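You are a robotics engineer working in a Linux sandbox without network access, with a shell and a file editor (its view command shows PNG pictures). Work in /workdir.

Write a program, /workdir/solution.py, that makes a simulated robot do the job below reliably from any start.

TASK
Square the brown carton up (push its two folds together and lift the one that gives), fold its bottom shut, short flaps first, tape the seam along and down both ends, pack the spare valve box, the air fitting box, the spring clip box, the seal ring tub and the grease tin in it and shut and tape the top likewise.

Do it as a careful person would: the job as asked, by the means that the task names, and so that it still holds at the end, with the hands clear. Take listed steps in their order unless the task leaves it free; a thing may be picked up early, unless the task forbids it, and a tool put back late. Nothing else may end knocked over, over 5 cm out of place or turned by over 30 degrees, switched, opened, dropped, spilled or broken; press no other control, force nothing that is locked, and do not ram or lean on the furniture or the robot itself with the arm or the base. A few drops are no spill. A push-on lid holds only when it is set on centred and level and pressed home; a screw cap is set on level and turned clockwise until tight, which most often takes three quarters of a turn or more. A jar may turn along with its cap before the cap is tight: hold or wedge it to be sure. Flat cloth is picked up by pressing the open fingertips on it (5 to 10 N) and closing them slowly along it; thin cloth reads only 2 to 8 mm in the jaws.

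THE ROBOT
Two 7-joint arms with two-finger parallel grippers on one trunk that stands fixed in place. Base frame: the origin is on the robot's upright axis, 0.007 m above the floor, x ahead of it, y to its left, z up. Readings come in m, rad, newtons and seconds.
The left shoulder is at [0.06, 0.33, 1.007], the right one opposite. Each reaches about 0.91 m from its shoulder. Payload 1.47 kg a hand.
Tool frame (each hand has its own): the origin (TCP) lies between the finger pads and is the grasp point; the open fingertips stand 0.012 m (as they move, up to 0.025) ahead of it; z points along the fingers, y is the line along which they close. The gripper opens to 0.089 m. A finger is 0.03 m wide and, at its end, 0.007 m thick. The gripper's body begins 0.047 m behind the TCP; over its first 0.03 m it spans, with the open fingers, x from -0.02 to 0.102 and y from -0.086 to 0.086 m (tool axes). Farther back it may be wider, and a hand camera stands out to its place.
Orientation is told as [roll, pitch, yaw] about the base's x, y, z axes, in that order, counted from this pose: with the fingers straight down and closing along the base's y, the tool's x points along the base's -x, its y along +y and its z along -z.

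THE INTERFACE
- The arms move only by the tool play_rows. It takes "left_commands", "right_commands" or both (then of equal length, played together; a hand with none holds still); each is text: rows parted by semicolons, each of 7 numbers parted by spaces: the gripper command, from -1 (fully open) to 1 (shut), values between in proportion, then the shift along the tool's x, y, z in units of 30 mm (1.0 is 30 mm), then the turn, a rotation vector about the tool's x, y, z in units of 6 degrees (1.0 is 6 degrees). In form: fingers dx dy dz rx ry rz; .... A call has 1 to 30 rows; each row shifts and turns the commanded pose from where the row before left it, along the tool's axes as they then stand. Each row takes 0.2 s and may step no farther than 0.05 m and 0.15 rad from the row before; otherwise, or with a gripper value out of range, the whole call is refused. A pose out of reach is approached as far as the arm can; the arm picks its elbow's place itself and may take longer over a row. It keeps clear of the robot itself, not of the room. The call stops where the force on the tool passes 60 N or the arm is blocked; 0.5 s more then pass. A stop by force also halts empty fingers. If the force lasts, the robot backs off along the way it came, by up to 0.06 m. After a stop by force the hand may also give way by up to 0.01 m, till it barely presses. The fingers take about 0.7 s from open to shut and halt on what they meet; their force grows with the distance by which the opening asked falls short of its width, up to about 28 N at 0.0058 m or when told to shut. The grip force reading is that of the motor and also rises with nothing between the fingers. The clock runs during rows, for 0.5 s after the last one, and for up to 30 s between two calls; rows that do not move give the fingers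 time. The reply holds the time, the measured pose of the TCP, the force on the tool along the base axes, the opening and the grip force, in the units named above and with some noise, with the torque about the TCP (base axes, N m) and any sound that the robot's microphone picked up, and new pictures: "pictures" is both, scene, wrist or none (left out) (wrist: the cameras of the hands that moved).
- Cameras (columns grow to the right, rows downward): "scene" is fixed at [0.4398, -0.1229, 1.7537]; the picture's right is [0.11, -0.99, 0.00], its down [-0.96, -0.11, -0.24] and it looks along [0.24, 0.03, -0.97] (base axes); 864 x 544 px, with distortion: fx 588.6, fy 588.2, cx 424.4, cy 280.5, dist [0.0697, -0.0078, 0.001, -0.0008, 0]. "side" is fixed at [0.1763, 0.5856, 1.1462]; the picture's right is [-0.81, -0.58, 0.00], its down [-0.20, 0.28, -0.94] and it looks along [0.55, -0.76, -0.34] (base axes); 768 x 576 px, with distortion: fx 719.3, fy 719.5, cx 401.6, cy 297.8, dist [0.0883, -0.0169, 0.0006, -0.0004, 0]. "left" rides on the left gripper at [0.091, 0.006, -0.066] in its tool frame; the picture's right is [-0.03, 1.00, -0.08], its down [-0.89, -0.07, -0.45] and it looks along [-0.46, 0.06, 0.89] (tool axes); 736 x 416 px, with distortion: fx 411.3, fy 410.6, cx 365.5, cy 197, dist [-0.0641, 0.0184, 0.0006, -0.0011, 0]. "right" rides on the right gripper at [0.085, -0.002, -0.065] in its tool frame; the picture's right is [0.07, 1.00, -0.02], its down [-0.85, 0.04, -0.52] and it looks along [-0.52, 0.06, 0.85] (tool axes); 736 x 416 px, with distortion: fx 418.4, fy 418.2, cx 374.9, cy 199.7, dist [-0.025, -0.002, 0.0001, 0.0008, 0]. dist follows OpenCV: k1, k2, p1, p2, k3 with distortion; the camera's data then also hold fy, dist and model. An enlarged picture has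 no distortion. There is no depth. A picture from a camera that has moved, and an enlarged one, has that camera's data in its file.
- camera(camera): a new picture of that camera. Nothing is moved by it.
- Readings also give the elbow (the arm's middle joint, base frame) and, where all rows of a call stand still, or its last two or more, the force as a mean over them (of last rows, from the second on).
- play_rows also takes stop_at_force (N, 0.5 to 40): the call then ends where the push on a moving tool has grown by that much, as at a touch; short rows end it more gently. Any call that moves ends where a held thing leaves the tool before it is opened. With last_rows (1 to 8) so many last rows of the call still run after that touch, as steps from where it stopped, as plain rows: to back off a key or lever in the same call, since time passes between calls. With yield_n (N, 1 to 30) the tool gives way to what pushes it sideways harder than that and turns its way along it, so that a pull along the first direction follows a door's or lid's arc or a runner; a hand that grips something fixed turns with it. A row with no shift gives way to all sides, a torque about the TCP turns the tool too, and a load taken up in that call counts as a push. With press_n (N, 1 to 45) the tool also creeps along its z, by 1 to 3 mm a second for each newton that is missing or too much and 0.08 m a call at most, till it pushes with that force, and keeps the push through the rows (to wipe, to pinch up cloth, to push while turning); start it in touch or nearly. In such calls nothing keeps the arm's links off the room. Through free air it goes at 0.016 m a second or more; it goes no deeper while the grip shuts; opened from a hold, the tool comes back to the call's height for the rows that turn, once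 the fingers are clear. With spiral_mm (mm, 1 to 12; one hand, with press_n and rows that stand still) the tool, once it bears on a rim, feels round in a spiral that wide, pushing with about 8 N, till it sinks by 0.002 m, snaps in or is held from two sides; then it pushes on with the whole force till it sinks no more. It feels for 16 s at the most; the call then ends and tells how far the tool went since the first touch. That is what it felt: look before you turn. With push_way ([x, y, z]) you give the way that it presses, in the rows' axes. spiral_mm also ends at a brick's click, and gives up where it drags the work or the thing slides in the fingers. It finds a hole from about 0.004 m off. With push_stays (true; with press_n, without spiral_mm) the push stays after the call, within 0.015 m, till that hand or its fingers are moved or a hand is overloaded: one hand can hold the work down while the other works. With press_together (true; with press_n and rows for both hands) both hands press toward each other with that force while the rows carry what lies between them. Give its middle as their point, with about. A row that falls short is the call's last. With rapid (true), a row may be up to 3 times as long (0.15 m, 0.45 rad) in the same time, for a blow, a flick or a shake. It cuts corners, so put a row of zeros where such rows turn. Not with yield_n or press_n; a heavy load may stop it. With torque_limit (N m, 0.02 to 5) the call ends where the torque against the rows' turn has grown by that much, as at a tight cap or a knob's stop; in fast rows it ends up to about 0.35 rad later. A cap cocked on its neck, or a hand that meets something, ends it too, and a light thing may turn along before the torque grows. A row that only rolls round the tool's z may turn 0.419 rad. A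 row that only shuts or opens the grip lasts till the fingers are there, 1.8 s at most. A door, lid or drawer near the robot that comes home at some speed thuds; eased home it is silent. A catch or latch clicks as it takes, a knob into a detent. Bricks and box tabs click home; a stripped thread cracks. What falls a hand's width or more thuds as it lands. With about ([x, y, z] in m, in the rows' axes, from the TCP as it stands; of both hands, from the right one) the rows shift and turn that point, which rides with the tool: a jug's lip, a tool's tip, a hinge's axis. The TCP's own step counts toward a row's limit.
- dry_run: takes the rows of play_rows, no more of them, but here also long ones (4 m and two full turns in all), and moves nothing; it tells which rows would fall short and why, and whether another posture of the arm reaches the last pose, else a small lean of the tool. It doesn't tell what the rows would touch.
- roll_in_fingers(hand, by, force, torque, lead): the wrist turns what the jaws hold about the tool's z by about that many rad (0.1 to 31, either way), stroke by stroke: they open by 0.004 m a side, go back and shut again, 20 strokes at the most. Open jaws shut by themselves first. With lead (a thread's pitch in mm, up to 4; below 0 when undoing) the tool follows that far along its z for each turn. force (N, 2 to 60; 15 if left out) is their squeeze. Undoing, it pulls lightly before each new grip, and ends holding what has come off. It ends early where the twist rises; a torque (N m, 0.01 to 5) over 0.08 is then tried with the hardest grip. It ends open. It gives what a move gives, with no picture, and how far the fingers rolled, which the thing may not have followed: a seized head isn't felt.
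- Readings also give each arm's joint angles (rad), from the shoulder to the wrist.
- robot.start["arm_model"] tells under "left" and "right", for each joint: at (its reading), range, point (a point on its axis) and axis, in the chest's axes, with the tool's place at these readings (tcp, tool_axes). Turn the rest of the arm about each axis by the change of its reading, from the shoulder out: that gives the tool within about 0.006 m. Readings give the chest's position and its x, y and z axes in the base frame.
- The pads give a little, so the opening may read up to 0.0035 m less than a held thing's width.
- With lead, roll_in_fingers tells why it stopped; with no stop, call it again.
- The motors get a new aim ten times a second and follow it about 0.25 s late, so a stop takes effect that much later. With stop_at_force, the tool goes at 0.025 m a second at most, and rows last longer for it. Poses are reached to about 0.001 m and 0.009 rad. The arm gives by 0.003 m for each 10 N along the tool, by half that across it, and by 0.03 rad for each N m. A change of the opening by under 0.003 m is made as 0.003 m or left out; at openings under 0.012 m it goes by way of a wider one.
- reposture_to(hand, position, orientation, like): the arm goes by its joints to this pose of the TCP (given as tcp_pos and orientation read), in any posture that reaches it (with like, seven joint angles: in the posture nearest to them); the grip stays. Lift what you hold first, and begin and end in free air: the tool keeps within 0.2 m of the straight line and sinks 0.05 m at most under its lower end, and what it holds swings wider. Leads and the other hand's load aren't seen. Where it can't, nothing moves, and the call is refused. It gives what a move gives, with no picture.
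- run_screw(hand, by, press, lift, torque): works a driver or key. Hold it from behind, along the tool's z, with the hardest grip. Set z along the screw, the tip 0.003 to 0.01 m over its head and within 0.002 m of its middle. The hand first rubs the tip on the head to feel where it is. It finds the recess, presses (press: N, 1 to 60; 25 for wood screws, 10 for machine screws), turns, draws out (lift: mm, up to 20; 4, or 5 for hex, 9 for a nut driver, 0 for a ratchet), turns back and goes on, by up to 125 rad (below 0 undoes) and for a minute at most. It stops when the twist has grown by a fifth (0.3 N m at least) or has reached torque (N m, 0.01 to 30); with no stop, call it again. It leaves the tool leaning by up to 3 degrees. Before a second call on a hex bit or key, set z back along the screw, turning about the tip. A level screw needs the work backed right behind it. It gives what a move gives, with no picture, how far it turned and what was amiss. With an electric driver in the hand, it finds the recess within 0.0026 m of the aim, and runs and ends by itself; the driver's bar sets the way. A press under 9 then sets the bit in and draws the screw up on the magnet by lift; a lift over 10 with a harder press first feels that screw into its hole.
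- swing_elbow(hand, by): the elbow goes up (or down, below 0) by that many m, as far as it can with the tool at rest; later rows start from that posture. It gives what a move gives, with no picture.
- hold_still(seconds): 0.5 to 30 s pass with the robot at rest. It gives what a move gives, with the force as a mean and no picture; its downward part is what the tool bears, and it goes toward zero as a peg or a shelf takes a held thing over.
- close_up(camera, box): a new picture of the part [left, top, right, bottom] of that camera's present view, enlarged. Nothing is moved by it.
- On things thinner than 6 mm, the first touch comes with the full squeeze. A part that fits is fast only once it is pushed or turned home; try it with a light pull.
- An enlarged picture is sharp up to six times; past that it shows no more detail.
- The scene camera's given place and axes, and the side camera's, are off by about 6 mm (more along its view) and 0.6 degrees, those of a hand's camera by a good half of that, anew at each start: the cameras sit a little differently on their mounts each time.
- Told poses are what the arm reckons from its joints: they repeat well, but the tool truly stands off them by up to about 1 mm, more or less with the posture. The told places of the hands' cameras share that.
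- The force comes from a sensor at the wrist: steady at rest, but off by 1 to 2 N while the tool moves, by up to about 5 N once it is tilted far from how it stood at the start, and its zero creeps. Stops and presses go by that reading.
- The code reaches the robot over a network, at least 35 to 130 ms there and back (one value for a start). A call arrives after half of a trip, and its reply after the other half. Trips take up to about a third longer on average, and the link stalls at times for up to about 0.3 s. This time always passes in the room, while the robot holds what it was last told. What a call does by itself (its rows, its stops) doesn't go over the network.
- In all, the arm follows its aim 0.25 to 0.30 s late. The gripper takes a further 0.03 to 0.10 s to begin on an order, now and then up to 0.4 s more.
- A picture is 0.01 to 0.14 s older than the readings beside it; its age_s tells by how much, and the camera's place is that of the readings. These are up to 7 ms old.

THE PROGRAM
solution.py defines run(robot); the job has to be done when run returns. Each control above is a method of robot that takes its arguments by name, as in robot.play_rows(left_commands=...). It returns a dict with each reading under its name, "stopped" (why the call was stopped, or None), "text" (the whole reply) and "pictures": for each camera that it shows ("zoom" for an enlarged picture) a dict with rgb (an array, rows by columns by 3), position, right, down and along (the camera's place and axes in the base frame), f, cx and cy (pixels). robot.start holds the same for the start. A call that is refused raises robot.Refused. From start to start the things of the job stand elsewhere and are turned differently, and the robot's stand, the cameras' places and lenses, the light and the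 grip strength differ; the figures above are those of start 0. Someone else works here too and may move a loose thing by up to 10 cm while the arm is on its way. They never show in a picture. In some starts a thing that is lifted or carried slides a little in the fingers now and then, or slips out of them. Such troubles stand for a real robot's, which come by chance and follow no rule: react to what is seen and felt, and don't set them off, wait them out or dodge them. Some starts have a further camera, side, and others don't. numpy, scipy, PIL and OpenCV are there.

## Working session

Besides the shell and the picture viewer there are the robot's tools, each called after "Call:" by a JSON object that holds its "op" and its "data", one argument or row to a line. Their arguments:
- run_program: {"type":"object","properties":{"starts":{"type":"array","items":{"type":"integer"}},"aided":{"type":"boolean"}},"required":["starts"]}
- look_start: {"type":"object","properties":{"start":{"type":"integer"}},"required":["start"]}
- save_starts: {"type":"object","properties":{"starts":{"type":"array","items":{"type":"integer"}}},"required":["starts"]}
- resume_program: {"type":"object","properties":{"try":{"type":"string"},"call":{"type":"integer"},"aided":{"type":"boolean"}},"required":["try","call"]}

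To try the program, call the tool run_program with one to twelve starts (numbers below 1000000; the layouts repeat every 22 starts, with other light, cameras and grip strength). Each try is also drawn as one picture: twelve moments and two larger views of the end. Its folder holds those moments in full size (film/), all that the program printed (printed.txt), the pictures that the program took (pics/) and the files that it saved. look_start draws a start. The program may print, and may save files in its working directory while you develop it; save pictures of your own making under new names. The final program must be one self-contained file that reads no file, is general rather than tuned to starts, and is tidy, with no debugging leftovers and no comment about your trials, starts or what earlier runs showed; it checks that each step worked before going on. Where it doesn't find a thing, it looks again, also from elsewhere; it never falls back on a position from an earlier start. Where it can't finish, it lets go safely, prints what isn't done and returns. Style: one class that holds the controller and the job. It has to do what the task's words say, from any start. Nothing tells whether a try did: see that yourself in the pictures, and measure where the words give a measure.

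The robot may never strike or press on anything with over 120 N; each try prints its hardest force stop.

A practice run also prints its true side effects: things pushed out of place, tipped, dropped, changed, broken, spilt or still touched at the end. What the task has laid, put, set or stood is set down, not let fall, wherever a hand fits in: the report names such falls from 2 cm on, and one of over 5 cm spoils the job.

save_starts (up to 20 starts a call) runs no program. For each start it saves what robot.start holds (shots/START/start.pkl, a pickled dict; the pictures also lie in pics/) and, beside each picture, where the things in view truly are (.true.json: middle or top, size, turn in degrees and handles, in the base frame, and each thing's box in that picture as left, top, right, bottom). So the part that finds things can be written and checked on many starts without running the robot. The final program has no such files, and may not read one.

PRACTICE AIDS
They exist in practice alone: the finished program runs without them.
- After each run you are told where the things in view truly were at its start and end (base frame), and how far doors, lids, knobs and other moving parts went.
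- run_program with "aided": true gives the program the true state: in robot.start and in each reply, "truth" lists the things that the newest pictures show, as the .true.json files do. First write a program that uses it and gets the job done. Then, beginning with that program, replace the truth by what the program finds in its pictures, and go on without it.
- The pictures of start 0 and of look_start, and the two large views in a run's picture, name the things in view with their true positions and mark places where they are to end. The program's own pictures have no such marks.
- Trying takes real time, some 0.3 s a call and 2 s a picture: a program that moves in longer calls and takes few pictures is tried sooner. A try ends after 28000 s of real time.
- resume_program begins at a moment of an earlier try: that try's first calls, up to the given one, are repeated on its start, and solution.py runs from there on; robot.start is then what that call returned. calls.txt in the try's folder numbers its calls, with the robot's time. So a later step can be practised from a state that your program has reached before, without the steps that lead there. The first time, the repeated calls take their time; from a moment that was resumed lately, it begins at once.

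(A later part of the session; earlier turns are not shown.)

View /workdir/v/a.png

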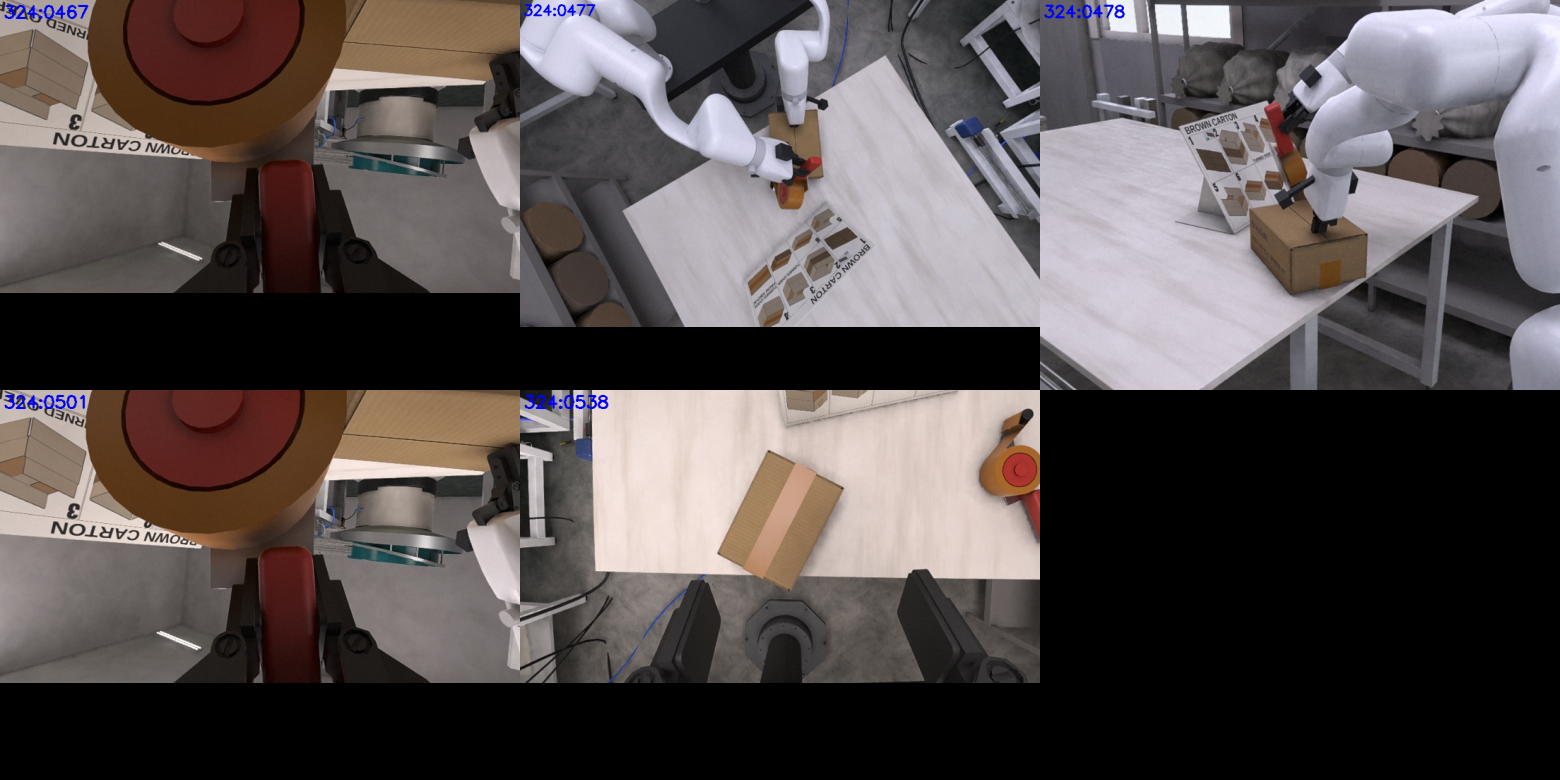

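Call:
{"op": "run_program", "data": {
  "starts": [380,381,382,383,384,385,386,387,388,389,390,391]
}}

```text
start 380: the program ran to its end; ended at 1059 s after 550 calls; force stops 0; side effects: none; picture: runs/096_start380/film.png
truly, at the start (base frame, m): brown carton middle [0.625, -0.194, 0.76], turned -90.0 degrees; spare valve box middle [0.842, 0.072, 0.777], turned 94.0 degrees; brown carton inside top [0.58, -0.194, 0.846], turned -90.0 degrees; air fitting box middle [0.707, 0.04, 0.775], turned -87.0 degrees; spring clip box middle [0.549, 0.004, 0.773], turned -69.0 degrees; seal ring tub middle [0.748, 0.195, 0.777], turned -81.0 degrees; grease tin middle [0.588, 0.253, 0.774], turned -77.0 degrees; brown carton front bottom flap middle [0.531, -0.195, 0.76], turned to 0.0 degrees (shut 90.0, open 0.0); brown carton left bottom flap middle [0.535, -0.16, 0.767], turned to 0.0 degrees (shut 90.0, open 0.0); brown carton back bottom flap middle [0.532, -0.365, 0.769], turned to 0.0 degrees (shut 90.0, open 0.0); brown carton left wall middle [0.625, -0.159, 0.767], turned to 2.0 degrees (shut 90.0, open 0.0); brown carton back wall middle [0.626, -0.364, 0.769], turned to 178.0 degrees (shut 90.0, open 0.0); brown carton left top flap middle [0.715, -0.158, 0.767], turned to 0.0 degrees (shut 90.0, open 0.0); brown carton front top flap middle [0.719, -0.193, 0.76], turned to 0.0 degrees (shut 90.0, open 0.0); brown carton back top flap middle [0.72, -0.363, 0.769], turned to 0.0 degrees (shut 90.0, open 0.0)
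truly, at the end (base frame, m): brown carton middle [0.662, -0.021, 0.81], turned -30.0 degrees; spare valve box middle [0.537, -0.119, 0.785], turned 150.0 degrees; brown carton inside top [0.618, -0.096, 0.766], turned -30.0 degrees; air fitting box middle [0.678, -0.103, 0.782], turned 8.0 degrees; spring clip box middle [0.627, -0.171, 0.78], turned -28.0 degrees; seal ring tub middle [0.602, -0.087, 0.782], turned -45.0 degrees; grease tin middle [0.568, -0.036, 0.781], turned -140.0 degrees
truly, parts that move: brown carton front bottom flap turns from 90 (shut) to 0 (open) degrees: 0 at the start, -0.1 to 90.3 on the way, 90 at the end; brown carton left bottom flap turns from 90 (shut) to 0 (open) degrees: 0 at the start, 0 to 99.3 on the way, 89.7 at the end; brown carton back bottom flap turns from 90 (shut) to 0 (open) degrees: 0 at the start, 0 to 90.3 on the way, 90 at the end; brown carton left wall turns from 90 (shut) to 0 (open) degrees: 2 at the start, 2 to 135 on the way, 90.4 at the end; brown carton back wall turns from 90 (shut) to 0 (open) degrees: 178 at the start, 45 to 178 on the way, 89.6 at the end; brown carton left top flap turns from 90 (shut) to 0 (open) degrees: 0 at the start, 0 to 98.1 on the way, 90 at the end; brown carton front top flap turns from 90 (shut) to 0 (open) degrees: 0 at the start, -0.8 to 90.3 on the way, 90.3 at the end; brown carton back top flap turns from 90 (shut) to 0 (open) degrees: 0 at the start, -0.5 to 90.3 on the way, 90.2 at the end

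start 381: the program ran to its end; ended at 907 s after 488 calls; force stops 0; side effects: none; picture: runs/096_start381/film.png
truly, at the start (base frame, m): spare valve box middle [0.673, -0.025, 0.782], turned -178.0 degrees; brown carton inside top [0.668, -0.236, 0.852], turned -97.0 degrees; air fitting box middle [0.713, 0.207, 0.78], turned -108.0 degrees; spring clip box middle [0.542, 0.076, 0.778], turned 14.0 degrees; seal ring tub middle [0.535, -0.073, 0.784], turned -45.0 degrees; grease tin middle [0.806, 0.129, 0.78], turned -159.0 degrees; brown carton back bottom flap middle [0.598, -0.399, 0.775], turned to 0.0 degrees (shut 90.0, open 0.0); brown carton right bottom flap middle [0.598, -0.434, 0.768], turned to -0.0 degrees (shut 90.0, open 0.0); brown carton back wall middle [0.691, -0.41, 0.775], turned to 178.0 degrees (shut 90.0, open 0.0); brown carton front bottom flap middle [0.619, -0.23, 0.765], turned to 0.0 degrees (shut 90.0, open 0.0); brown carton right wall middle [0.687, -0.445, 0.768], turned to 2.0 degrees (shut 90.0, open 0.0); brown carton left bottom flap middle [0.627, -0.196, 0.772], turned to 0.0 degrees (shut 90.0, open 0.0); brown carton left wall middle [0.716, -0.207, 0.772], turned to 2.0 degrees (shut 90.0, open 0.0); brown carton back top flap middle [0.784, -0.421, 0.775], turned to 0.0 degrees (shut 90.0, open 0.0); brown carton right top flap middle [0.776, -0.456, 0.768], turned to -0.0 degrees (shut 90.0, open 0.0); brown carton front top flap middle [0.805, -0.253, 0.765], turned to 0.0 degrees (shut 90.0, open 0.0)
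truly, at the end (base frame, m): brown carton middle [0.67, -0.013, 0.816], turned -29.0 degrees; spare valve box middle [0.544, -0.114, 0.789], turned 151.0 degrees; brown carton inside top [0.629, -0.089, 0.771], turned -29.0 degrees; air fitting box middle [0.69, -0.092, 0.787], turned -170.0 degrees; spring clip box middle [0.639, -0.164, 0.785], turned -26.0 degrees; seal ring tub middle [0.613, -0.079, 0.789], turned -11.0 degrees; grease tin middle [0.576, -0.029, 0.787], turned 146.0 degrees
truly, parts that move: brown carton back bottom flap turns from 90 (shut) to 0 (open) degrees: 0 at the start, 0 to 90.3 on the way, 90 at the end; brown carton right bottom flap turns from 90 (shut) to 0 (open) degrees: -0 at the start, -0.1 to 96.8 on the way, 89.7 at the end; brown carton back wall turns from 90 (shut) to 0 (open) degrees: 178 at the start, 45 to 178 on the way, 89.1 at the end; brown carton front bottom flap turns from 90 (shut) to 0 (open) degrees: 0 at the start, -0.1 to 90.3 on the way, 90 at the end; brown carton right wall turns from 90 (shut) to 0 (open) degrees: 2 at the start, 2 to 135 on the way, 90.9 at the end; brown carton left bottom flap turns from 90 (shut) to 0 (open) degrees: 0 at the start, 0 to 98.5 on the way, 89.7 at the end; brown carton left wall turns from 90 (shut) to 0 (open) degrees: 2 at the start, 2 to 103 on the way, 90.9 at the end; brown carton back top flap turns from 90 (shut) to 0 (open) degrees: 0 at the start, 0 to 90.3 on the way, 90.2 at the end

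start 382: the program ran to its end; ended at 983 s after 514 calls; force stops 0; side effects: none; picture: runs/096_start382/film.png
truly, at the start (base frame, m): brown carton middle [0.677, -0.167, 0.768], turned -82.0 degrees; spare valve box middle [0.66, 0.074, 0.787], turned -39.0 degrees; brown carton inside top [0.633, -0.174, 0.855], turned -82.0 degrees; air fitting box middle [0.767, 0.262, 0.785], turned 75.0 degrees; spring clip box middle [0.629, 0.217, 0.783], turned 43.0 degrees; seal ring tub middle [0.82, 0.101, 0.786], turned 9.0 degrees; grease tin middle [0.565, -0.004, 0.783], turned -80.0 degrees; brown carton left bottom flap middle [0.583, -0.146, 0.775], turned to 0.0 degrees (shut 90.0, open 0.0); brown carton front bottom flap middle [0.585, -0.181, 0.768], turned to 0.0 degrees (shut 90.0, open 0.0); brown carton back bottom flap middle [0.61, -0.349, 0.778], turned to 0.0 degrees (shut 90.0, open 0.0); brown carton left wall middle [0.672, -0.132, 0.775], turned to 2.0 degrees (shut 90.0, open 0.0); brown carton right bottom flap middle [0.619, -0.383, 0.771], turned to -0.0 degrees (shut 90.0, open 0.0); brown carton back wall middle [0.702, -0.335, 0.778], turned to 178.0 degrees (shut 90.0, open 0.0); brown carton right wall middle [0.708, -0.37, 0.771], turned to 2.0 degrees (shut 90.0, open 0.0)
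truly, at the end (base frame, m): brown carton middle [0.671, -0.005, 0.819], turned -27.0 degrees; spare valve box middle [0.55, -0.108, 0.794], turned -27.0 degrees; brown carton inside top [0.632, -0.082, 0.774], turned -27.0 degrees; air fitting box middle [0.693, -0.085, 0.792], turned 11.0 degrees; spring clip box middle [0.645, -0.156, 0.79], turned -25.0 degrees; seal ring tub middle [0.617, -0.071, 0.791], turned 48.0 degrees; grease tin middle [0.577, -0.023, 0.79], turned -85.0 degrees
truly, parts that move: brown carton left bottom flap turns from 90 (shut) to 0 (open) degrees: 0 at the start, 0 to 98.3 on the way, 89.7 at the end; brown carton front bottom flap turns from 90 (shut) to 0 (open) degrees: 0 at the start, -0.1 to 90.3 on the way, 90 at the end; brown carton back bottom flap turns from 90 (shut) to 0 (open) degrees: 0 at the start, 0 to 90.3 on the way, 90 at the end; brown carton left wall turns from 90 (shut) to 0 (open) degrees: 2 at the start, 2 to 110 on the way, 90.6 at the end; brown carton right bottom flap turns from 90 (shut) to 0 (open) degrees: -0 at the start, -0.1 to 96.4 on the way, 89.7 at the end; brown carton back wall turns from 90 (shut) to 0 (open) degrees: 178 at the start, 45 to 178 on the way, 89.4 at the end; brown carton right wall turns from 90 (shut) to 0 (open) degrees: 2 at the start, 2 to 135 on the way, 90.6 at the end; brown carton right top flap turns from 90 (shut) to 0 (open) degrees: -0 at the start, -0 to 96.9 on the way, 90 at the end

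start 383: the program ran to its end; ended at 974 s after 505 calls; force stops 0; side effects: none; picture: runs/096_start383/film.png
truly, at the start (base frame, m): brown carton middle [0.674, -0.221, 0.768], turned -98.0 degrees; spare valve box middle [0.889, -0.028, 0.783], turned 75.0 degrees; brown carton inside top [0.63, -0.215, 0.854], turned -98.0 degrees; air fitting box middle [0.573, -0.027, 0.782], turned 158.0 degrees; spring clip box middle [0.624, 0.13, 0.78], turned 127.0 degrees; seal ring tub middle [0.728, 0.167, 0.787], turned 5.0 degrees; grease tin middle [0.842, 0.061, 0.781], turned 71.0 degrees; brown carton front bottom flap middle [0.581, -0.208, 0.768], turned to 0.0 degrees (shut 90.0, open 0.0); brown carton left bottom flap middle [0.59, -0.174, 0.774], turned to 0.0 degrees (shut 90.0, open 0.0); brown carton back bottom flap middle [0.558, -0.376, 0.777], turned to 0.0 degrees (shut 90.0, open 0.0); brown carton right bottom flap middle [0.557, -0.412, 0.771], turned to -0.0 degrees (shut 90.0, open 0.0); brown carton left wall middle [0.679, -0.186, 0.774], turned to 2.0 degrees (shut 90.0, open 0.0); brown carton back wall middle [0.651, -0.389, 0.777], turned to 178.0 degrees (shut 90.0, open 0.0); brown carton right wall middle [0.646, -0.424, 0.771], turned to 2.0 degrees (shut 90.0, open 0.0)
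truly, at the end (base frame, m): brown carton middle [0.679, 0.009, 0.818], turned -27.0 degrees; spare valve box middle [0.556, -0.097, 0.791], turned 153.0 degrees; brown carton inside top [0.64, -0.068, 0.774], turned -27.0 degrees; air fitting box middle [0.703, -0.07, 0.789], turned -168.0 degrees; spring clip box middle [0.653, -0.142, 0.787], turned 156.0 degrees; seal ring tub middle [0.623, -0.057, 0.793], turned 33.0 degrees; grease tin middle [0.584, -0.007, 0.788], turned 23.0 degrees
truly, parts that move: brown carton front bottom flap turns from 90 (shut) to 0 (open) degrees: 0 at the start, -0.1 to 90.3 on the way, 90 at the end; brown carton left bottom flap turns from 90 (shut) to 0 (open) degrees: 0 at the start, 0 to 99.5 on the way, 89.7 at the end; brown carton back bottom flap turns from 90 (shut) to 0 (open) degrees: 0 at the start, 0 to 90.3 on the way, 90 at the end; brown carton right bottom flap turns from 90 (shut) to 0 (open) degrees: -0 at the start, -0 to 98.3 on the way, 89.7 at the end; brown carton left wall turns from 90 (shut) to 0 (open) degrees: 2 at the start, 2 to 103.3 on the way, 89.9 at the end; brown carton back wall turns from 90 (shut) to 0 (open) degrees: 178 at the start, 45 to 178 on the way, 90.1 at the end; brown carton right wall turns from 90 (shut) to 0 (open) degrees: 2 at the start, 2 to 135 on the way, 89.9 at the end; brown carton right top flap turns from 90 (shut) to 0 (open) degrees: -0 at the start, -0 to 97.5 on the way, 90 at the end

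start 384: the program ran to its end; ended at 996 s after 527 calls; force stops 0; side effects: none; picture: runs/096_start384/film.png
truly, at the start (base frame, m): brown carton middle [0.678, -0.21, 0.764], turned -88.0 degrees; spare valve box middle [0.81, 0.168, 0.783], turned 152.0 degrees; brown carton inside top [0.633, -0.211, 0.851], turned -88.0 degrees; air fitting box middle [0.624, 0.164, 0.781], turned 35.0 degrees; spring clip box middle [0.648, -0.023, 0.779], turned 57.0 degrees; seal ring tub middle [0.779, 0.014, 0.783], turned 77.0 degrees; grease tin middle [0.701, 0.076, 0.778], turned 1.0 degrees; brown carton back bottom flap middle [0.59, -0.383, 0.774], turned to 0.0 degrees (shut 90.0, open 0.0); brown carton front bottom flap middle [0.584, -0.213, 0.764], turned to 0.0 degrees (shut 90.0, open 0.0); brown carton left bottom flap middle [0.587, -0.178, 0.771], turned to 0.0 degrees (shut 90.0, open 0.0); brown carton right bottom flap middle [0.595, -0.418, 0.767], turned to -0.0 degrees (shut 90.0, open 0.0); brown carton back wall middle [0.684, -0.379, 0.774], turned to 178.0 degrees (shut 90.0, open 0.0); brown carton left wall middle [0.676, -0.175, 0.771], turned to 2.0 degrees (shut 90.0, open 0.0); brown carton right wall middle [0.685, -0.415, 0.767], turned to 2.0 degrees (shut 90.0, open 0.0); brown carton back top flap middle [0.778, -0.376, 0.774], turned to 0.0 degrees (shut 90.0, open 0.0); brown carton front top flap middle [0.772, -0.206, 0.764], turned to 0.0 degrees (shut 90.0, open 0.0)
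truly, at the end (base frame, m): brown carton middle [0.696, 0.024, 0.815], turned -31.0 degrees; spare valve box middle [0.568, -0.069, 0.79], turned 148.0 degrees; brown carton inside top [0.651, -0.05, 0.77], turned -31.0 degrees; air fitting box middle [0.712, -0.056, 0.788], turned 8.0 degrees; spring clip box middle [0.66, -0.122, 0.786], turned -27.0 degrees; seal ring tub middle [0.636, -0.04, 0.789], turned 127.0 degrees; grease tin middle [0.599, 0.013, 0.785], turned -39.0 degrees
truly, parts that move: brown carton back bottom flap turns from 90 (shut) to 0 (open) degrees: 0 at the start, 0 to 90.3 on the way, 90 at the end; brown carton front bottom flap turns from 90 (shut) to 0 (open) degrees: 0 at the start, -0.1 to 90.3 on the way, 90 at the end; brown carton left bottom flap turns from 90 (shut) to 0 (open) degrees: 0 at the start, 0 to 98.3 on the way, 89.7 at the end; brown carton right bottom flap turns from 90 (shut) to 0 (open) degrees: -0 at the start, -0 to 96.7 on the way, 89.7 at the end; brown carton back wall turns from 90 (shut) to 0 (open) degrees: 178 at the start, 45 to 178 on the way, 89.6 at the end; brown carton left wall turns from 90 (shut) to 0 (open) degrees: 2 at the start, 2 to 108.9 on the way, 90.4 at the end; brown carton right wall turns from 90 (shut) to 0 (open) degrees: 2 at the start, 2 to 135 on the way, 90.4 at the end; brown carton back top flap turns from 90 (shut) to 0 (open) degrees: 0 at the start, 0 to 90.3 on the way, 90.2 at the end

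start 385: the program ran to its end; ended at 1000 s after 523 calls; force stops 0; side effects: none; picture: runs/096_start385/film.png
truly, at the start (base frame, m): brown carton middle [0.634, -0.319, 0.765], turned -95.0 degrees; spare valve box middle [0.686, -0.008, 0.783], turned 0.0 degrees; brown carton inside top [0.59, -0.315, 0.852], turned -95.0 degrees; air fitting box middle [0.696, 0.098, 0.781], turned 49.0 degrees; spring clip box middle [0.763, -0.106, 0.779], turned -114.0 degrees; seal ring tub middle [0.56, 0.04, 0.782], turned -151.0 degrees; grease tin middle [0.598, -0.127, 0.78], turned 39.0 degrees; brown carton back bottom flap middle [0.525, -0.48, 0.775], turned to 0.0 degrees (shut 90.0, open 0.0); brown carton front bottom flap middle [0.541, -0.311, 0.765], turned to 0.0 degrees (shut 90.0, open 0.0); brown carton left bottom flap middle [0.548, -0.276, 0.772], turned to 0.0 degrees (shut 90.0, open 0.0); brown carton right bottom flap middle [0.525, -0.515, 0.768], turned to -0.0 degrees (shut 90.0, open 0.0); brown carton back wall middle [0.618, -0.489, 0.775], turned to 178.0 degrees (shut 90.0, open 0.0); brown carton left wall middle [0.637, -0.284, 0.772], turned to 2.0 degrees (shut 90.0, open 0.0); brown carton right wall middle [0.615, -0.524, 0.768], turned to 2.0 degrees (shut 90.0, open 0.0); brown carton back top flap middle [0.711, -0.497, 0.775], turned to 0.0 degrees (shut 90.0, open 0.0); brown carton left top flap middle [0.727, -0.293, 0.772], turned to 0.0 degrees (shut 90.0, open 0.0)
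truly, at the end (base frame, m): brown carton middle [0.663, -0.018, 0.816], turned -30.0 degrees; spare valve box middle [0.537, -0.116, 0.79], turned -30.0 degrees; brown carton inside top [0.619, -0.093, 0.771], turned -30.0 degrees; air fitting box middle [0.682, -0.097, 0.788], turned 9.0 degrees; spring clip box middle [0.631, -0.166, 0.786], turned -27.0 degrees; seal ring tub middle [0.603, -0.081, 0.788], turned -111.0 degrees; grease tin middle [0.568, -0.032, 0.787], turned -13.0 degrees
truly, parts that move: brown carton back bottom flap turns from 90 (shut) to 0 (open) degrees: 0 at the start, 0 to 90.3 on the way, 90 at the end; brown carton front bottom flap turns from 90 (shut) to 0 (open) degrees: 0 at the start, 0 to 90.3 on the way, 90 at the end; brown carton left bottom flap turns from 90 (shut) to 0 (open) degrees: 0 at the start, 0 to 97.6 on the way, 89.7 at the end; brown carton right bottom flap turns from 90 (shut) to 0 (open) degrees: -0 at the start, -0.1 to 97 on the way, 89.7 at the end; brown carton back wall turns from 90 (shut) to 0 (open) degrees: 178 at the start, 45 to 178 on the way, 90.1 at the end; brown carton left wall turns from 90 (shut) to 0 (open) degrees: 2 at the start, 2 to 102.2 on the way, 89.9 at the end; brown carton right wall turns from 90 (shut) to 0 (open) degrees: 2 at the start, 2 to 135 on the way, 89.9 at the end; brown carton back top flap turns from 90 (shut) to 0 (open) degrees: 0 at the start, -0.3 to 90.3 on the way, 90.2 at the end

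start 386: the program ran to its end; ended at 900 s after 475 calls; force stops 0; side effects: none; picture: runs/096_start386/film.png
truly, at the start (base frame, m): brown carton middle [0.61, -0.209, 0.767], turned -71.0 degrees; spare valve box middle [0.7, 0.228, 0.785], turned 88.0 degrees; brown carton inside top [0.567, -0.224, 0.854], turned -71.0 degrees; air fitting box middle [0.608, 0.255, 0.783], turned -54.0 degrees; spring clip box middle [0.739, 0.089, 0.781], turned -70.0 degrees; seal ring tub middle [0.602, 0.034, 0.785], turned -11.0 degrees; grease tin middle [0.558, 0.116, 0.782], turned 151.0 degrees; brown carton left bottom flap middle [0.513, -0.206, 0.774], turned to 0.0 degrees (shut 90.0, open 0.0); brown carton front bottom flap middle [0.521, -0.24, 0.767], turned to 0.0 degrees (shut 90.0, open 0.0); brown carton left wall middle [0.598, -0.176, 0.774], turned to 2.0 degrees (shut 90.0, open 0.0); brown carton back bottom flap middle [0.578, -0.4, 0.777], turned to 0.0 degrees (shut 90.0, open 0.0); brown carton right bottom flap middle [0.593, -0.432, 0.77], turned to -0.0 degrees (shut 90.0, open 0.0); brown carton back wall middle [0.666, -0.369, 0.777], turned to 178.0 degrees (shut 90.0, open 0.0); brown carton left top flap middle [0.683, -0.146, 0.774], turned to 0.0 degrees (shut 90.0, open 0.0); brown carton front top flap middle [0.698, -0.178, 0.767], turned to 0.0 degrees (shut 90.0, open 0.0); brown carton right wall middle [0.678, -0.402, 0.77], turned to 2.0 degrees (shut 90.0, open 0.0)
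truly, at the end (base frame, m): brown carton middle [0.677, -0.003, 0.818], turned -28.0 degrees; spare valve box middle [0.553, -0.104, 0.792], turned 152.0 degrees; brown carton inside top [0.635, -0.079, 0.773], turned -28.0 degrees; air fitting box middle [0.698, -0.082, 0.79], turned 10.0 degrees; spring clip box middle [0.646, -0.152, 0.788], turned -26.0 degrees; seal ring tub middle [0.617, -0.069, 0.79], turned 30.0 degrees; grease tin middle [0.582, -0.021, 0.789], turned 102.0 degrees
truly, parts that move: brown carton left bottom flap turns from 90 (shut) to 0 (open) degrees: 0 at the start, 0 to 99.2 on the way, 89.7 at the end; brown carton front bottom flap turns from 90 (shut) to 0 (open) degrees: 0 at the start, 0 to 90.3 on the way, 90 at the end; brown carton left wall turns from 90 (shut) to 0 (open) degrees: 2 at the start, 2 to 109.7 on the way, 91.1 at the end; brown carton back bottom flap turns from 90 (shut) to 0 (open) degrees: 0 at the start, 0 to 90.3 on the way, 90 at the end; brown carton right bottom flap turns from 90 (shut) to 0 (open) degrees: -0 at the start, -0 to 97.2 on the way, 89.7 at the end; brown carton back wall turns from 90 (shut) to 0 (open) degrees: 178 at the start, 45 to 178 on the way, 88.9 at the end; brown carton left top flap turns from 90 (shut) to 0 (open) degrees: 0 at the start, 0 to 99.3 on the way, 90 at the end; brown carton front top flap turns from 90 (shut) to 0 (open) degrees: 0 at the start, 0 to 90.3 on the way, 90.3 at the end

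start 387: the program ran to its end; ended at 923 s after 488 calls; force stops 0; side effects: none; picture: runs/096_start387/film.png
truly, at the start (base frame, m): brown carton middle [0.645, -0.269, 0.762], turned -89.0 degrees; spare valve box middle [0.644, -0.073, 0.779], turned -14.0 degrees; brown carton inside top [0.6, -0.27, 0.849], turned -89.0 degrees; air fitting box middle [0.718, 0.164, 0.777], turned -171.0 degrees; spring clip box middle [0.594, 0.036, 0.775], turned -144.0 degrees; seal ring tub middle [0.539, -0.107, 0.781], turned -43.0 degrees; grease tin middle [0.712, 0.035, 0.777], turned 114.0 degrees; brown carton left bottom flap middle [0.554, -0.236, 0.769], turned to 0.0 degrees (shut 90.0, open 0.0); brown carton front bottom flap middle [0.551, -0.271, 0.762], turned to 0.0 degrees (shut 90.0, open 0.0); brown carton back bottom flap middle [0.555, -0.441, 0.772], turned to 0.0 degrees (shut 90.0, open 0.0); brown carton right bottom flap middle [0.56, -0.476, 0.765], turned to -0.0 degrees (shut 90.0, open 0.0); brown carton left wall middle [0.644, -0.234, 0.769], turned to 2.0 degrees (shut 90.0, open 0.0)
truly, at the end (base frame, m): brown carton middle [0.673, -0.009, 0.813], turned -29.0 degrees; spare valve box middle [0.547, -0.11, 0.786], turned -29.0 degrees; air fitting box middle [0.693, -0.088, 0.784], turned -170.0 degrees; spring clip box middle [0.642, -0.158, 0.782], turned 154.0 degrees; seal ring tub middle [0.615, -0.072, 0.786], turned 70.0 degrees; grease tin middle [0.578, -0.023, 0.784], turned 71.0 degrees
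truly, parts that move: brown carton left bottom flap turns from 90 (shut) to 0 (open) degrees: 0 at the start, 0 to 99 on the way, 89.7 at the end; brown carton front bottom flap turns from 90 (shut) to 0 (open) degrees: 0 at the start, -0.1 to 90.3 on the way, 90 at the end; brown carton back bottom flap turns from 90 (shut) to 0 (open) degrees: 0 at the start, 0 to 90.3 on the way, 90 at the end; brown carton right bottom flap turns from 90 (shut) to 0 (open) degrees: -0 at the start, -0 to 96.9 on the way, 89.7 at the end; brown carton left wall turns from 90 (shut) to 0 (open) degrees: 2 at the start, 2 to 135 on the way, 90.4 at the end; brown carton back wall turns from 90 (shut) to 0 (open) degrees: 178 at the start, 45 to 178 on the way, 89.6 at the end; brown carton back top flap turns from 90 (shut) to 0 (open) degrees: 0 at the start, -0.5 to 90.3 on the way, 90.2 at the end; brown carton front top flap turns from 90 (shut) to 0 (open) degrees: 0 at the start, -0.3 to 90.3 on the way, 90.3 at the end

start 388: the program ran to its end; ended at 350 s after 195 calls; force stops 0; side effects: none; picture: runs/096_start388/film.png
truly, at the start (base frame, m): brown carton middle [0.617, -0.271, 0.76], turned -94.0 degrees; spare valve box middle [0.827, -0.103, 0.776], turned -111.0 degrees; brown carton inside top [0.572, -0.267, 0.846], turned -94.0 degrees; air fitting box middle [0.658, -0.043, 0.774], turned -81.0 degrees; spring clip box middle [0.836, 0.005, 0.772], turned -39.0 degrees; seal ring tub middle [0.527, -0.009, 0.779], turned 26.0 degrees; grease tin middle [0.591, 0.156, 0.773], turned 148.0 degrees; brown carton left bottom flap middle [0.53, -0.229, 0.767], turned to 0.0 degrees (shut 90.0, open 0.0); brown carton front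 bottom flap middle [0.523, -0.264, 0.76], turned to 0.0 degrees (shut 90.0, open 0.0); brown carton back bottom flap middle [0.51, -0.433, 0.769], turned to 0.0 degrees (shut 90.0, open 0.0); brown carton right bottom flap middle [0.511, -0.468, 0.763], turned to -0.0 degrees (shut 90.0, open 0.0); brown carton left wall middle [0.62, -0.236, 0.767], turned to 2.0 degrees (shut 90.0, open 0.0); brown carton back wall middle [0.604, -0.44, 0.769], turned to 178.0 degrees (shut 90.0, open 0.0); brown carton right wall middle [0.601, -0.476, 0.763], turned to 2.0 degrees (shut 90.0, open 0.0)
truly, at the end (base frame, m): brown carton middle [0.617, -0.271, 0.76], turned -94.0 degrees; spare valve box middle [0.686, 0.32, 0.776], turned -1.0 degrees; brown carton inside top [0.572, -0.267, 0.846], turned -94.0 degrees; air fitting box middle [0.773, 0.185, 0.774], turned -12.0 degrees; spring clip box middle [0.936, 0.011, 0.772], turned -39.0 degrees; seal ring tub middle [0.775, 0.274, 0.779], turned 58.0 degrees; grease tin middle [0.591, 0.156, 0.773], turned 148.0 degrees
truly, parts that move: brown carton left bottom flap turns from 90 (shut) to 0 (open) degrees: 0 at the start, 0 to 0 on the way, 0 at the end; brown carton front bottom flap turns from 90 (shut) to 0 (open) degrees: 0 at the start, 0 to 0 on the way, 0 at the end; brown carton back bottom flap turns from 90 (shut) to 0 (open) degrees: 0 at the start, 0 to 0 on the way, 0 at the end; brown carton right bottom flap turns from 90 (shut) to 0 (open) degrees: -0 at the start, -0 to -0 on the way, -0 at the end; brown carton left wall turns from 90 (shut) to 0 (open) degrees: 2 at the start, 2 to 2 on the way, 2 at the end; brown carton back wall turns from 90 (shut) to 0 (open) degrees: 178 at the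 start, 178 to 178 on the way, 178 at the end; brown carton right wall turns from 90 (shut) to 0 (open) degrees: 2 at the start, 2 to 2 on the way, 2 at the end; brown carton right top flap turns from 90 (shut) to 0 (open) degrees: -0 at the start, -0 to -0 on the way, -0 at the end
Stopped: a pose was out of reach. Not done: make room; square the carton up; fold the bottom shut; tape the bottom; stand it upright; pack the items; fold the top shut; tape the top; put the tape gun back

start 389: the program ran to its end; ended at 1099 s after 587 calls; force stops 0; side effects: none; picture: runs/096_start389/film.png
truly, at the start (base frame, m): brown carton middle [0.695, -0.15, 0.766], turned -95.0 degrees; spare valve box middle [0.619, 0.266, 0.783], turned -74.0 degrees; brown carton inside top [0.65, -0.146, 0.852], turned -95.0 degrees; air fitting box middle [0.541, 0.183, 0.781], turned 19.0 degrees; spring clip box middle [0.651, 0.119, 0.779], turned -48.0 degrees; seal ring tub middle [0.549, 0.089, 0.784], turned 90.0 degrees; grease tin middle [0.818, 0.246, 0.78], turned 179.0 degrees; brown carton back bottom flap middle [0.587, -0.311, 0.775], turned to 0.0 degrees (shut 90.0, open 0.0); brown carton right bottom flap middle [0.588, -0.346, 0.769], turned to -0.0 degrees (shut 90.0, open 0.0); brown carton front bottom flap middle [0.601, -0.142, 0.766], turned to -0.0 degrees (shut 90.0, open 0.0); brown carton left bottom flap middle [0.608, -0.107, 0.773], turned to 0.0 degrees (shut 90.0, open 0.0); brown carton back wall middle [0.68, -0.319, 0.775], turned to 178.0 degrees (shut 90.0, open 0.0); brown carton right wall middle [0.677, -0.354, 0.769], turned to 2.0 degrees (shut 90.0, open 0.0); brown carton left wall middle [0.698, -0.115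, 0.773], turned to 2.0 degrees (shut 90.0, open 0.0); brown carton back top flap middle [0.774, -0.327, 0.775], turned to 0.0 degrees (shut 90.0, open 0.0); brown carton right top flap middle [0.767, -0.361, 0.769], turned to -0.0 degrees (shut 90.0, open 0.0)
truly, at the end (base frame, m): brown carton middle [0.692, 0.017, 0.816], turned -30.0 degrees; spare valve box middle [0.565, -0.082, 0.79], turned -30.0 degrees; brown carton inside top [0.649, -0.059, 0.772], turned -30.0 degrees; air fitting box middle [0.71, -0.065, 0.788], turned 9.0 degrees; spring clip box middle [0.659, -0.134, 0.786], turned -26.0 degrees; seal ring tub middle [0.632, -0.049, 0.789], turned 148.0 degrees; grease tin middle [0.595, -0.001, 0.788], turned 117.0 degrees
truly, parts that move: brown carton back bottom flap turns from 90 (shut) to 0 (open) degrees: 0 at the start, 0 to 90.3 on the way, 90 at the end; brown carton right bottom flap turns from 90 (shut) to 0 (open) degrees: -0 at the start, -0.1 to 96.6 on the way, 89.7 at the end; brown carton front bottom flap turns from 90 (shut) to 0 (open) degrees: -0 at the start, -0.3 to 90.3 on the way, 90 at the end; brown carton left bottom flap turns from 90 (shut) to 0 (open) degrees: 0 at the start, 0 to 98.6 on the way, 89.7 at the end; brown carton back wall turns from 90 (shut) to 0 (open) degrees: 178 at the start, 45 to 178 on the way, 89.2 at the end; brown carton right wall turns from 90 (shut) to 0 (open) degrees: 2 at the start, 2 to 135 on the way, 90.8 at the end; brown carton left wall turns from 90 (shut) to 0 (open) degrees: 2 at the start, 2 to 109.5 on the way, 90.8 at the end; brown carton back top flap turns from 90 (shut) to 0 (open) degrees: 0 at the start, -0.4 to 90.3 on the way, 90.2 at the end

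start 390: the program ran to its end; ended at 960 s after 512 calls; force stops 0; side effects: none; picture: runs/096_start390/film.png
truly, at the start (base frame, m): brown carton middle [0.65, -0.215, 0.768], turned -99.0 degrees; spare valve box middle [0.695, -0.022, 0.784], turned -60.0 degrees; brown carton inside top [0.606, -0.208, 0.855], turned -99.0 degrees; air fitting box middle [0.644, 0.098, 0.782], turned -106.0 degrees; spring clip box middle [0.57, -0.013, 0.781], turned -172.0 degrees; seal ring tub middle [0.802, -0.025, 0.787], turned -97.0 degrees; grease tin middle [0.829, 0.146, 0.784], turned -102.0 degrees; brown carton back bottom flap middle [0.53, -0.368, 0.778], turned to 0.0 degrees (shut 90.0, open 0.0); brown carton right bottom flap middle [0.528, -0.403, 0.771], turned to -0.0 degrees (shut 90.0, open 0.0); brown carton back wall middle [0.622, -0.383, 0.778], turned to 178.0 degrees (shut 90.0, open 0.0); brown carton front bottom flap middle [0.558, -0.2, 0.768], turned to 0.0 degrees (shut 90.0, open 0.0); brown carton back top flap middle [0.715, -0.398, 0.778], turned to 0.0 degrees (shut 90.0, open 0.0); brown carton left bottom flap middle [0.567, -0.166, 0.775], turned to 0.0 degrees (shut 90.0, open 0.0); brown carton left wall middle [0.656, -0.181, 0.775], turned to 2.0 degrees (shut 90.0, open 0.0); brown carton front top flap middle [0.743, -0.231, 0.768], turned to 0.0 degrees (shut 90.0, open 0.0); brown carton left top flap middle [0.745, -0.195, 0.775], turned to 0.0 degrees (shut 90.0, open 0.0)
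truly, at the end (base frame, m): brown carton middle [0.689, 0.012, 0.819], turned -29.0 degrees; spare valve box middle [0.561, -0.088, 0.791], turned -29.0 degrees; brown carton inside top [0.647, -0.063, 0.774], turned -29.0 degrees; air fitting box middle [0.709, -0.068, 0.79], turned 9.0 degrees; spring clip box middle [0.656, -0.138, 0.788], turned 154.0 degrees; seal ring tub middle [0.633, -0.053, 0.793], turned -62.0 degrees; grease tin middle [0.593, -0.004, 0.791], turned -158.0 degrees
truly, parts that move: brown carton back bottom flap turns from 90 (shut) to 0 (open) degrees: 0 at the start, 0 to 90.3 on the way, 90 at the end; brown carton right bottom flap turns from 90 (shut) to 0 (open) degrees: -0 at the start, -0 to 95.5 on the way, 89.7 at the end; brown carton back wall turns from 90 (shut) to 0 (open) degrees: 178 at the start, 45.3 to 178 on the way, 89.1 at the end; brown carton front bottom flap turns from 90 (shut) to 0 (open) degrees: 0 at the start, -0.1 to 90.3 on the way, 90 at the end; brown carton back top flap turns from 90 (shut) to 0 (open) degrees: 0 at the start, 0 to 90.3 on the way, 90.2 at the end; brown carton left bottom flap turns from 90 (shut) to 0 (open) degrees: 0 at the start, 0 to 97.4 on the way, 89.7 at the end; brown carton left wall turns from 90 (shut) to 0 (open) degrees: 2 at the start, 2 to 134.7 on the way, 90.9 at the end; brown carton front top flap turns from 90 (shut) to 0 (open) degrees: 0 at the start, -0.2 to 90.3 on the way, 90.3 at the end

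start 391: the program ran to its end; ended at 980 s after 501 calls; force stops 0; side effects: none; picture: runs/096_start391/film.png
truly, at the start (base frame, m): brown carton middle [0.634, -0.149, 0.754], turned -82.0 degrees; spare valve box middle [0.877, 0.168, 0.771], turned 166.0 degrees; brown carton inside top [0.59, -0.155, 0.841], turned -82.0 degrees; air fitting box middle [0.695, 0.201, 0.769], turned 160.0 degrees; spring clip box middle [0.766, 0.058, 0.767], turned -122.0 degrees; seal ring tub middle [0.581, 0.172, 0.773], turned -144.0 degrees; grease tin middle [0.591, 0.039, 0.768], turned 158.0 degrees; brown carton front bottom flap middle [0.541, -0.162, 0.754], turned to 0.0 degrees (shut 90.0, open 0.0); brown carton left bottom flap middle [0.54, -0.127, 0.761], turned to 0.0 degrees (shut 90.0, open 0.0); brown carton back bottom flap middle [0.564, -0.33, 0.764], turned to 0.0 degrees (shut 90.0, open 0.0); brown carton left wall middle [0.629, -0.115, 0.761], turned to 2.0 degrees (shut 90.0, open 0.0); brown carton back wall middle [0.657, -0.318, 0.764], turned to 178.0 degrees (shut 90.0, open 0.0); brown carton left top flap middle [0.718, -0.103, 0.761], turned to 0.0 degrees (shut 90.0, open 0.0); brown carton front top flap middle [0.727, -0.137, 0.754], turned to 0.0 degrees (shut 90.0, open 0.0); brown carton back top flap middle [0.75, -0.305, 0.764], turned to 0.0 degrees (shut 90.0, open 0.0)
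truly, at the end (base frame, m): brown carton middle [0.706, 0.025, 0.804], turned -30.0 degrees; spare valve box middle [0.579, -0.074, 0.778], turned 150.0 degrees; brown carton inside top [0.662, -0.05, 0.76], turned -30.0 degrees; air fitting box middle [0.726, -0.054, 0.776], turned -171.0 degrees; spring clip box middle [0.675, -0.125, 0.774], turned -27.0 degrees; seal ring tub middle [0.651, -0.038, 0.778], turned -114.0 degrees; grease tin middle [0.611, 0.01, 0.775], turned 118.0 degrees
truly, parts that move: brown carton front bottom flap turns from 90 (shut) to 0 (open) degrees: 0 at the start, -0.1 to 90.3 on the way, 90 at the end; brown carton left bottom flap turns from 90 (shut) to 0 (open) degrees: 0 at the start, 0 to 98 on the way, 89.7 at the end; brown carton back bottom flap turns from 90 (shut) to 0 (open) degrees: 0 at the start, 0 to 90.3 on the way, 90 at the end; brown carton left wall turns from 90 (shut) to 0 (open) degrees: 2 at the start, 2 to 135 on the way, 90.3 at the end; brown carton back wall turns from 90 (shut) to 0 (open) degrees: 178 at the start, 45 to 178 on the way, 89.7 at the end; brown carton left top flap turns from 90 (shut) to 0 (open) degrees: 0 at the start, 0 to 98 on the way, 90 at the end; brown carton front top flap turns from 90 (shut) to 0 (open) degrees: 0 at the start, 0 to 90.3 on the way, 90.3 at the end; brown carton back top flap turns from 90 (shut) to 0 (open) degrees: 0 at the start, -0.1 to 90.3 on the way, 90.2 at the end
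```

```bash
cd /workdir && cmp solution.py v/final_096.py && echo same && ls | head -50 && ls -d */096* 2>/dev/null | head -20; cat dev/ends.py | head -40
```

```text
same
dev
pics
runs
shots
solution.py
src
start0
v
runs/096_start380
runs/096_start381
runs/096_start382
runs/096_start383
runs/096_start384
runs/096_start385
runs/096_start386
runs/096_start387
runs/096_start388
runs/096_start389
runs/096_start390
runs/096_start391
"""last tape-check pictures of final-build runs"""
import glob,cv2,sys,numpy as np
rows=[]
for d in sorted(glob.glob('/workdir/runs/%s_start*'%sys.argv[1])):
    if open(d+'/printed.txt').read().strip(): continue
    fs=sorted(glob.glob(d+'/pics/*.png'),key=lambda f:int(f.split('/')[-1].split('_')[0])); i=max(i for i,f in enumerate(fs) if 'left' in f)
    ims=[cv2.resize(cv2.imread(f),(330,187),interpolation=cv2.INTER_AREA) for f in fs[i-1:i+2]]
    cv2.putText(ims[0],d.split('start')[1],(3,18),0,.6,(255,0,0),2); rows.append(np.hstack(ims))
if len(rows)%2: rows.append(0*rows[0])
cv2.imwrite('/workdir/v/a.png',np.vstack([np.hstack(rows[i:i+2]) for i in range(0,len(rows),2)]))
```

```bash
cd /workdir && for d in runs/096_start*; do echo "$d: $(cat $d/printed.txt | head -3) calls=$(wc -l < $d/calls.txt) last=$(tail -1 $d/calls.txt | cut -c1-80)"; done; python3 dev/ends.py 096; ls runs/096_start388 runs/096_start388/film runs/096_start388/pics
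```

```text
runs/096_start380:  calls=548 last=548 1059.1 s camera
runs/096_start381:  calls=488 last=488 907.0 s camera
runs/096_start382:  calls=514 last=514 983.3 s camera
runs/096_start383:  calls=505 last=505 973.7 s camera
runs/096_start384:  calls=527 last=527 995.5 s camera
runs/096_start385:  calls=523 last=523 999.8 s camera
runs/096_start386:  calls=475 last=475 899.5 s camera
runs/096_start387:  calls=488 last=488 922.7 s camera
runs/096_start388: Stopped: a pose was out of reach. Not done: make room; square the carton up; fold the bottom shut; tape the bottom; stand it upright; pack the items; fold the top shut; tape the top; put the tape gun back calls=195 last=195 349.5 s reposture_to
runs/096_start389:  calls=585 last=585 1098.8 s camera
runs/096_start390:  calls=510 last=510 959.9 s camera
runs/096_start391:  calls=499 last=499 980.1 s camera
runs/096_start388:
calls.txt
film
film.png
pics
printed.txt
solution.py

runs/096_start388/film:
00_0s.png
01_20s.png
02_53s.png
03_74s.png
04_92s.png
05_115s.png
06_136s.png
07_170s.png
08_203s.png
09_239s.png
10_301s.png
11_350s.png

runs/096_start388/pics:
000_left.json
000_left.png
000_right.json
000_right.png
000_scene.json
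000_scene.png
000_side.json
000_side.png
005_right.json
005_right.png
007_right.json
007_right.png
010_right.json
010_right.png
012_right.json
012_right.png
014_right.json
014_right.png
017_right.json
017_right.png
019_right.json
019_right.png
021_right.json
021_right.png
024_left.json
024_left.png
026_left.json
026_left.png
028_left.json
028_left.png
031_left.json
031_left.png
033_left.json
033_left.png
036_left.json
036_left.png
038_left.json
038_left.png
040_left.json
040_left.png
043_right.json
043_right.png
044_left.json
044_left.png
046_left.json
046_left.png
054_right.json
054_right.png
058_left.json
058_left.png
061_left.json
061_left.png
075_left.json
075_left.png
077_left.json
077_left.png
092_left.json
092_left.png
094_left.json
094_left.png
120_left.json
120_left.png
122_right.json
122_right.png
132_left.json
132_left.png
133_left.json
133_left.png
135_left.json
135_left.png
148_left.json
148_left.png
150_left.json
150_left.png
153_left.json
153_left.png
166_left.json
166_left.png
168_left.json
168_left.png
170_left.json
170_left.png
183_left.json
183_left.png
185_left.json
185_left.png
187_left.json
187_left.png
200_left.json
200_left.png
202_left.json
202_left.png
204_left.json
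204_left.png
217_left.json
217_left.png
219_left.json
219_left.png
221_left.json
221_left.png
```

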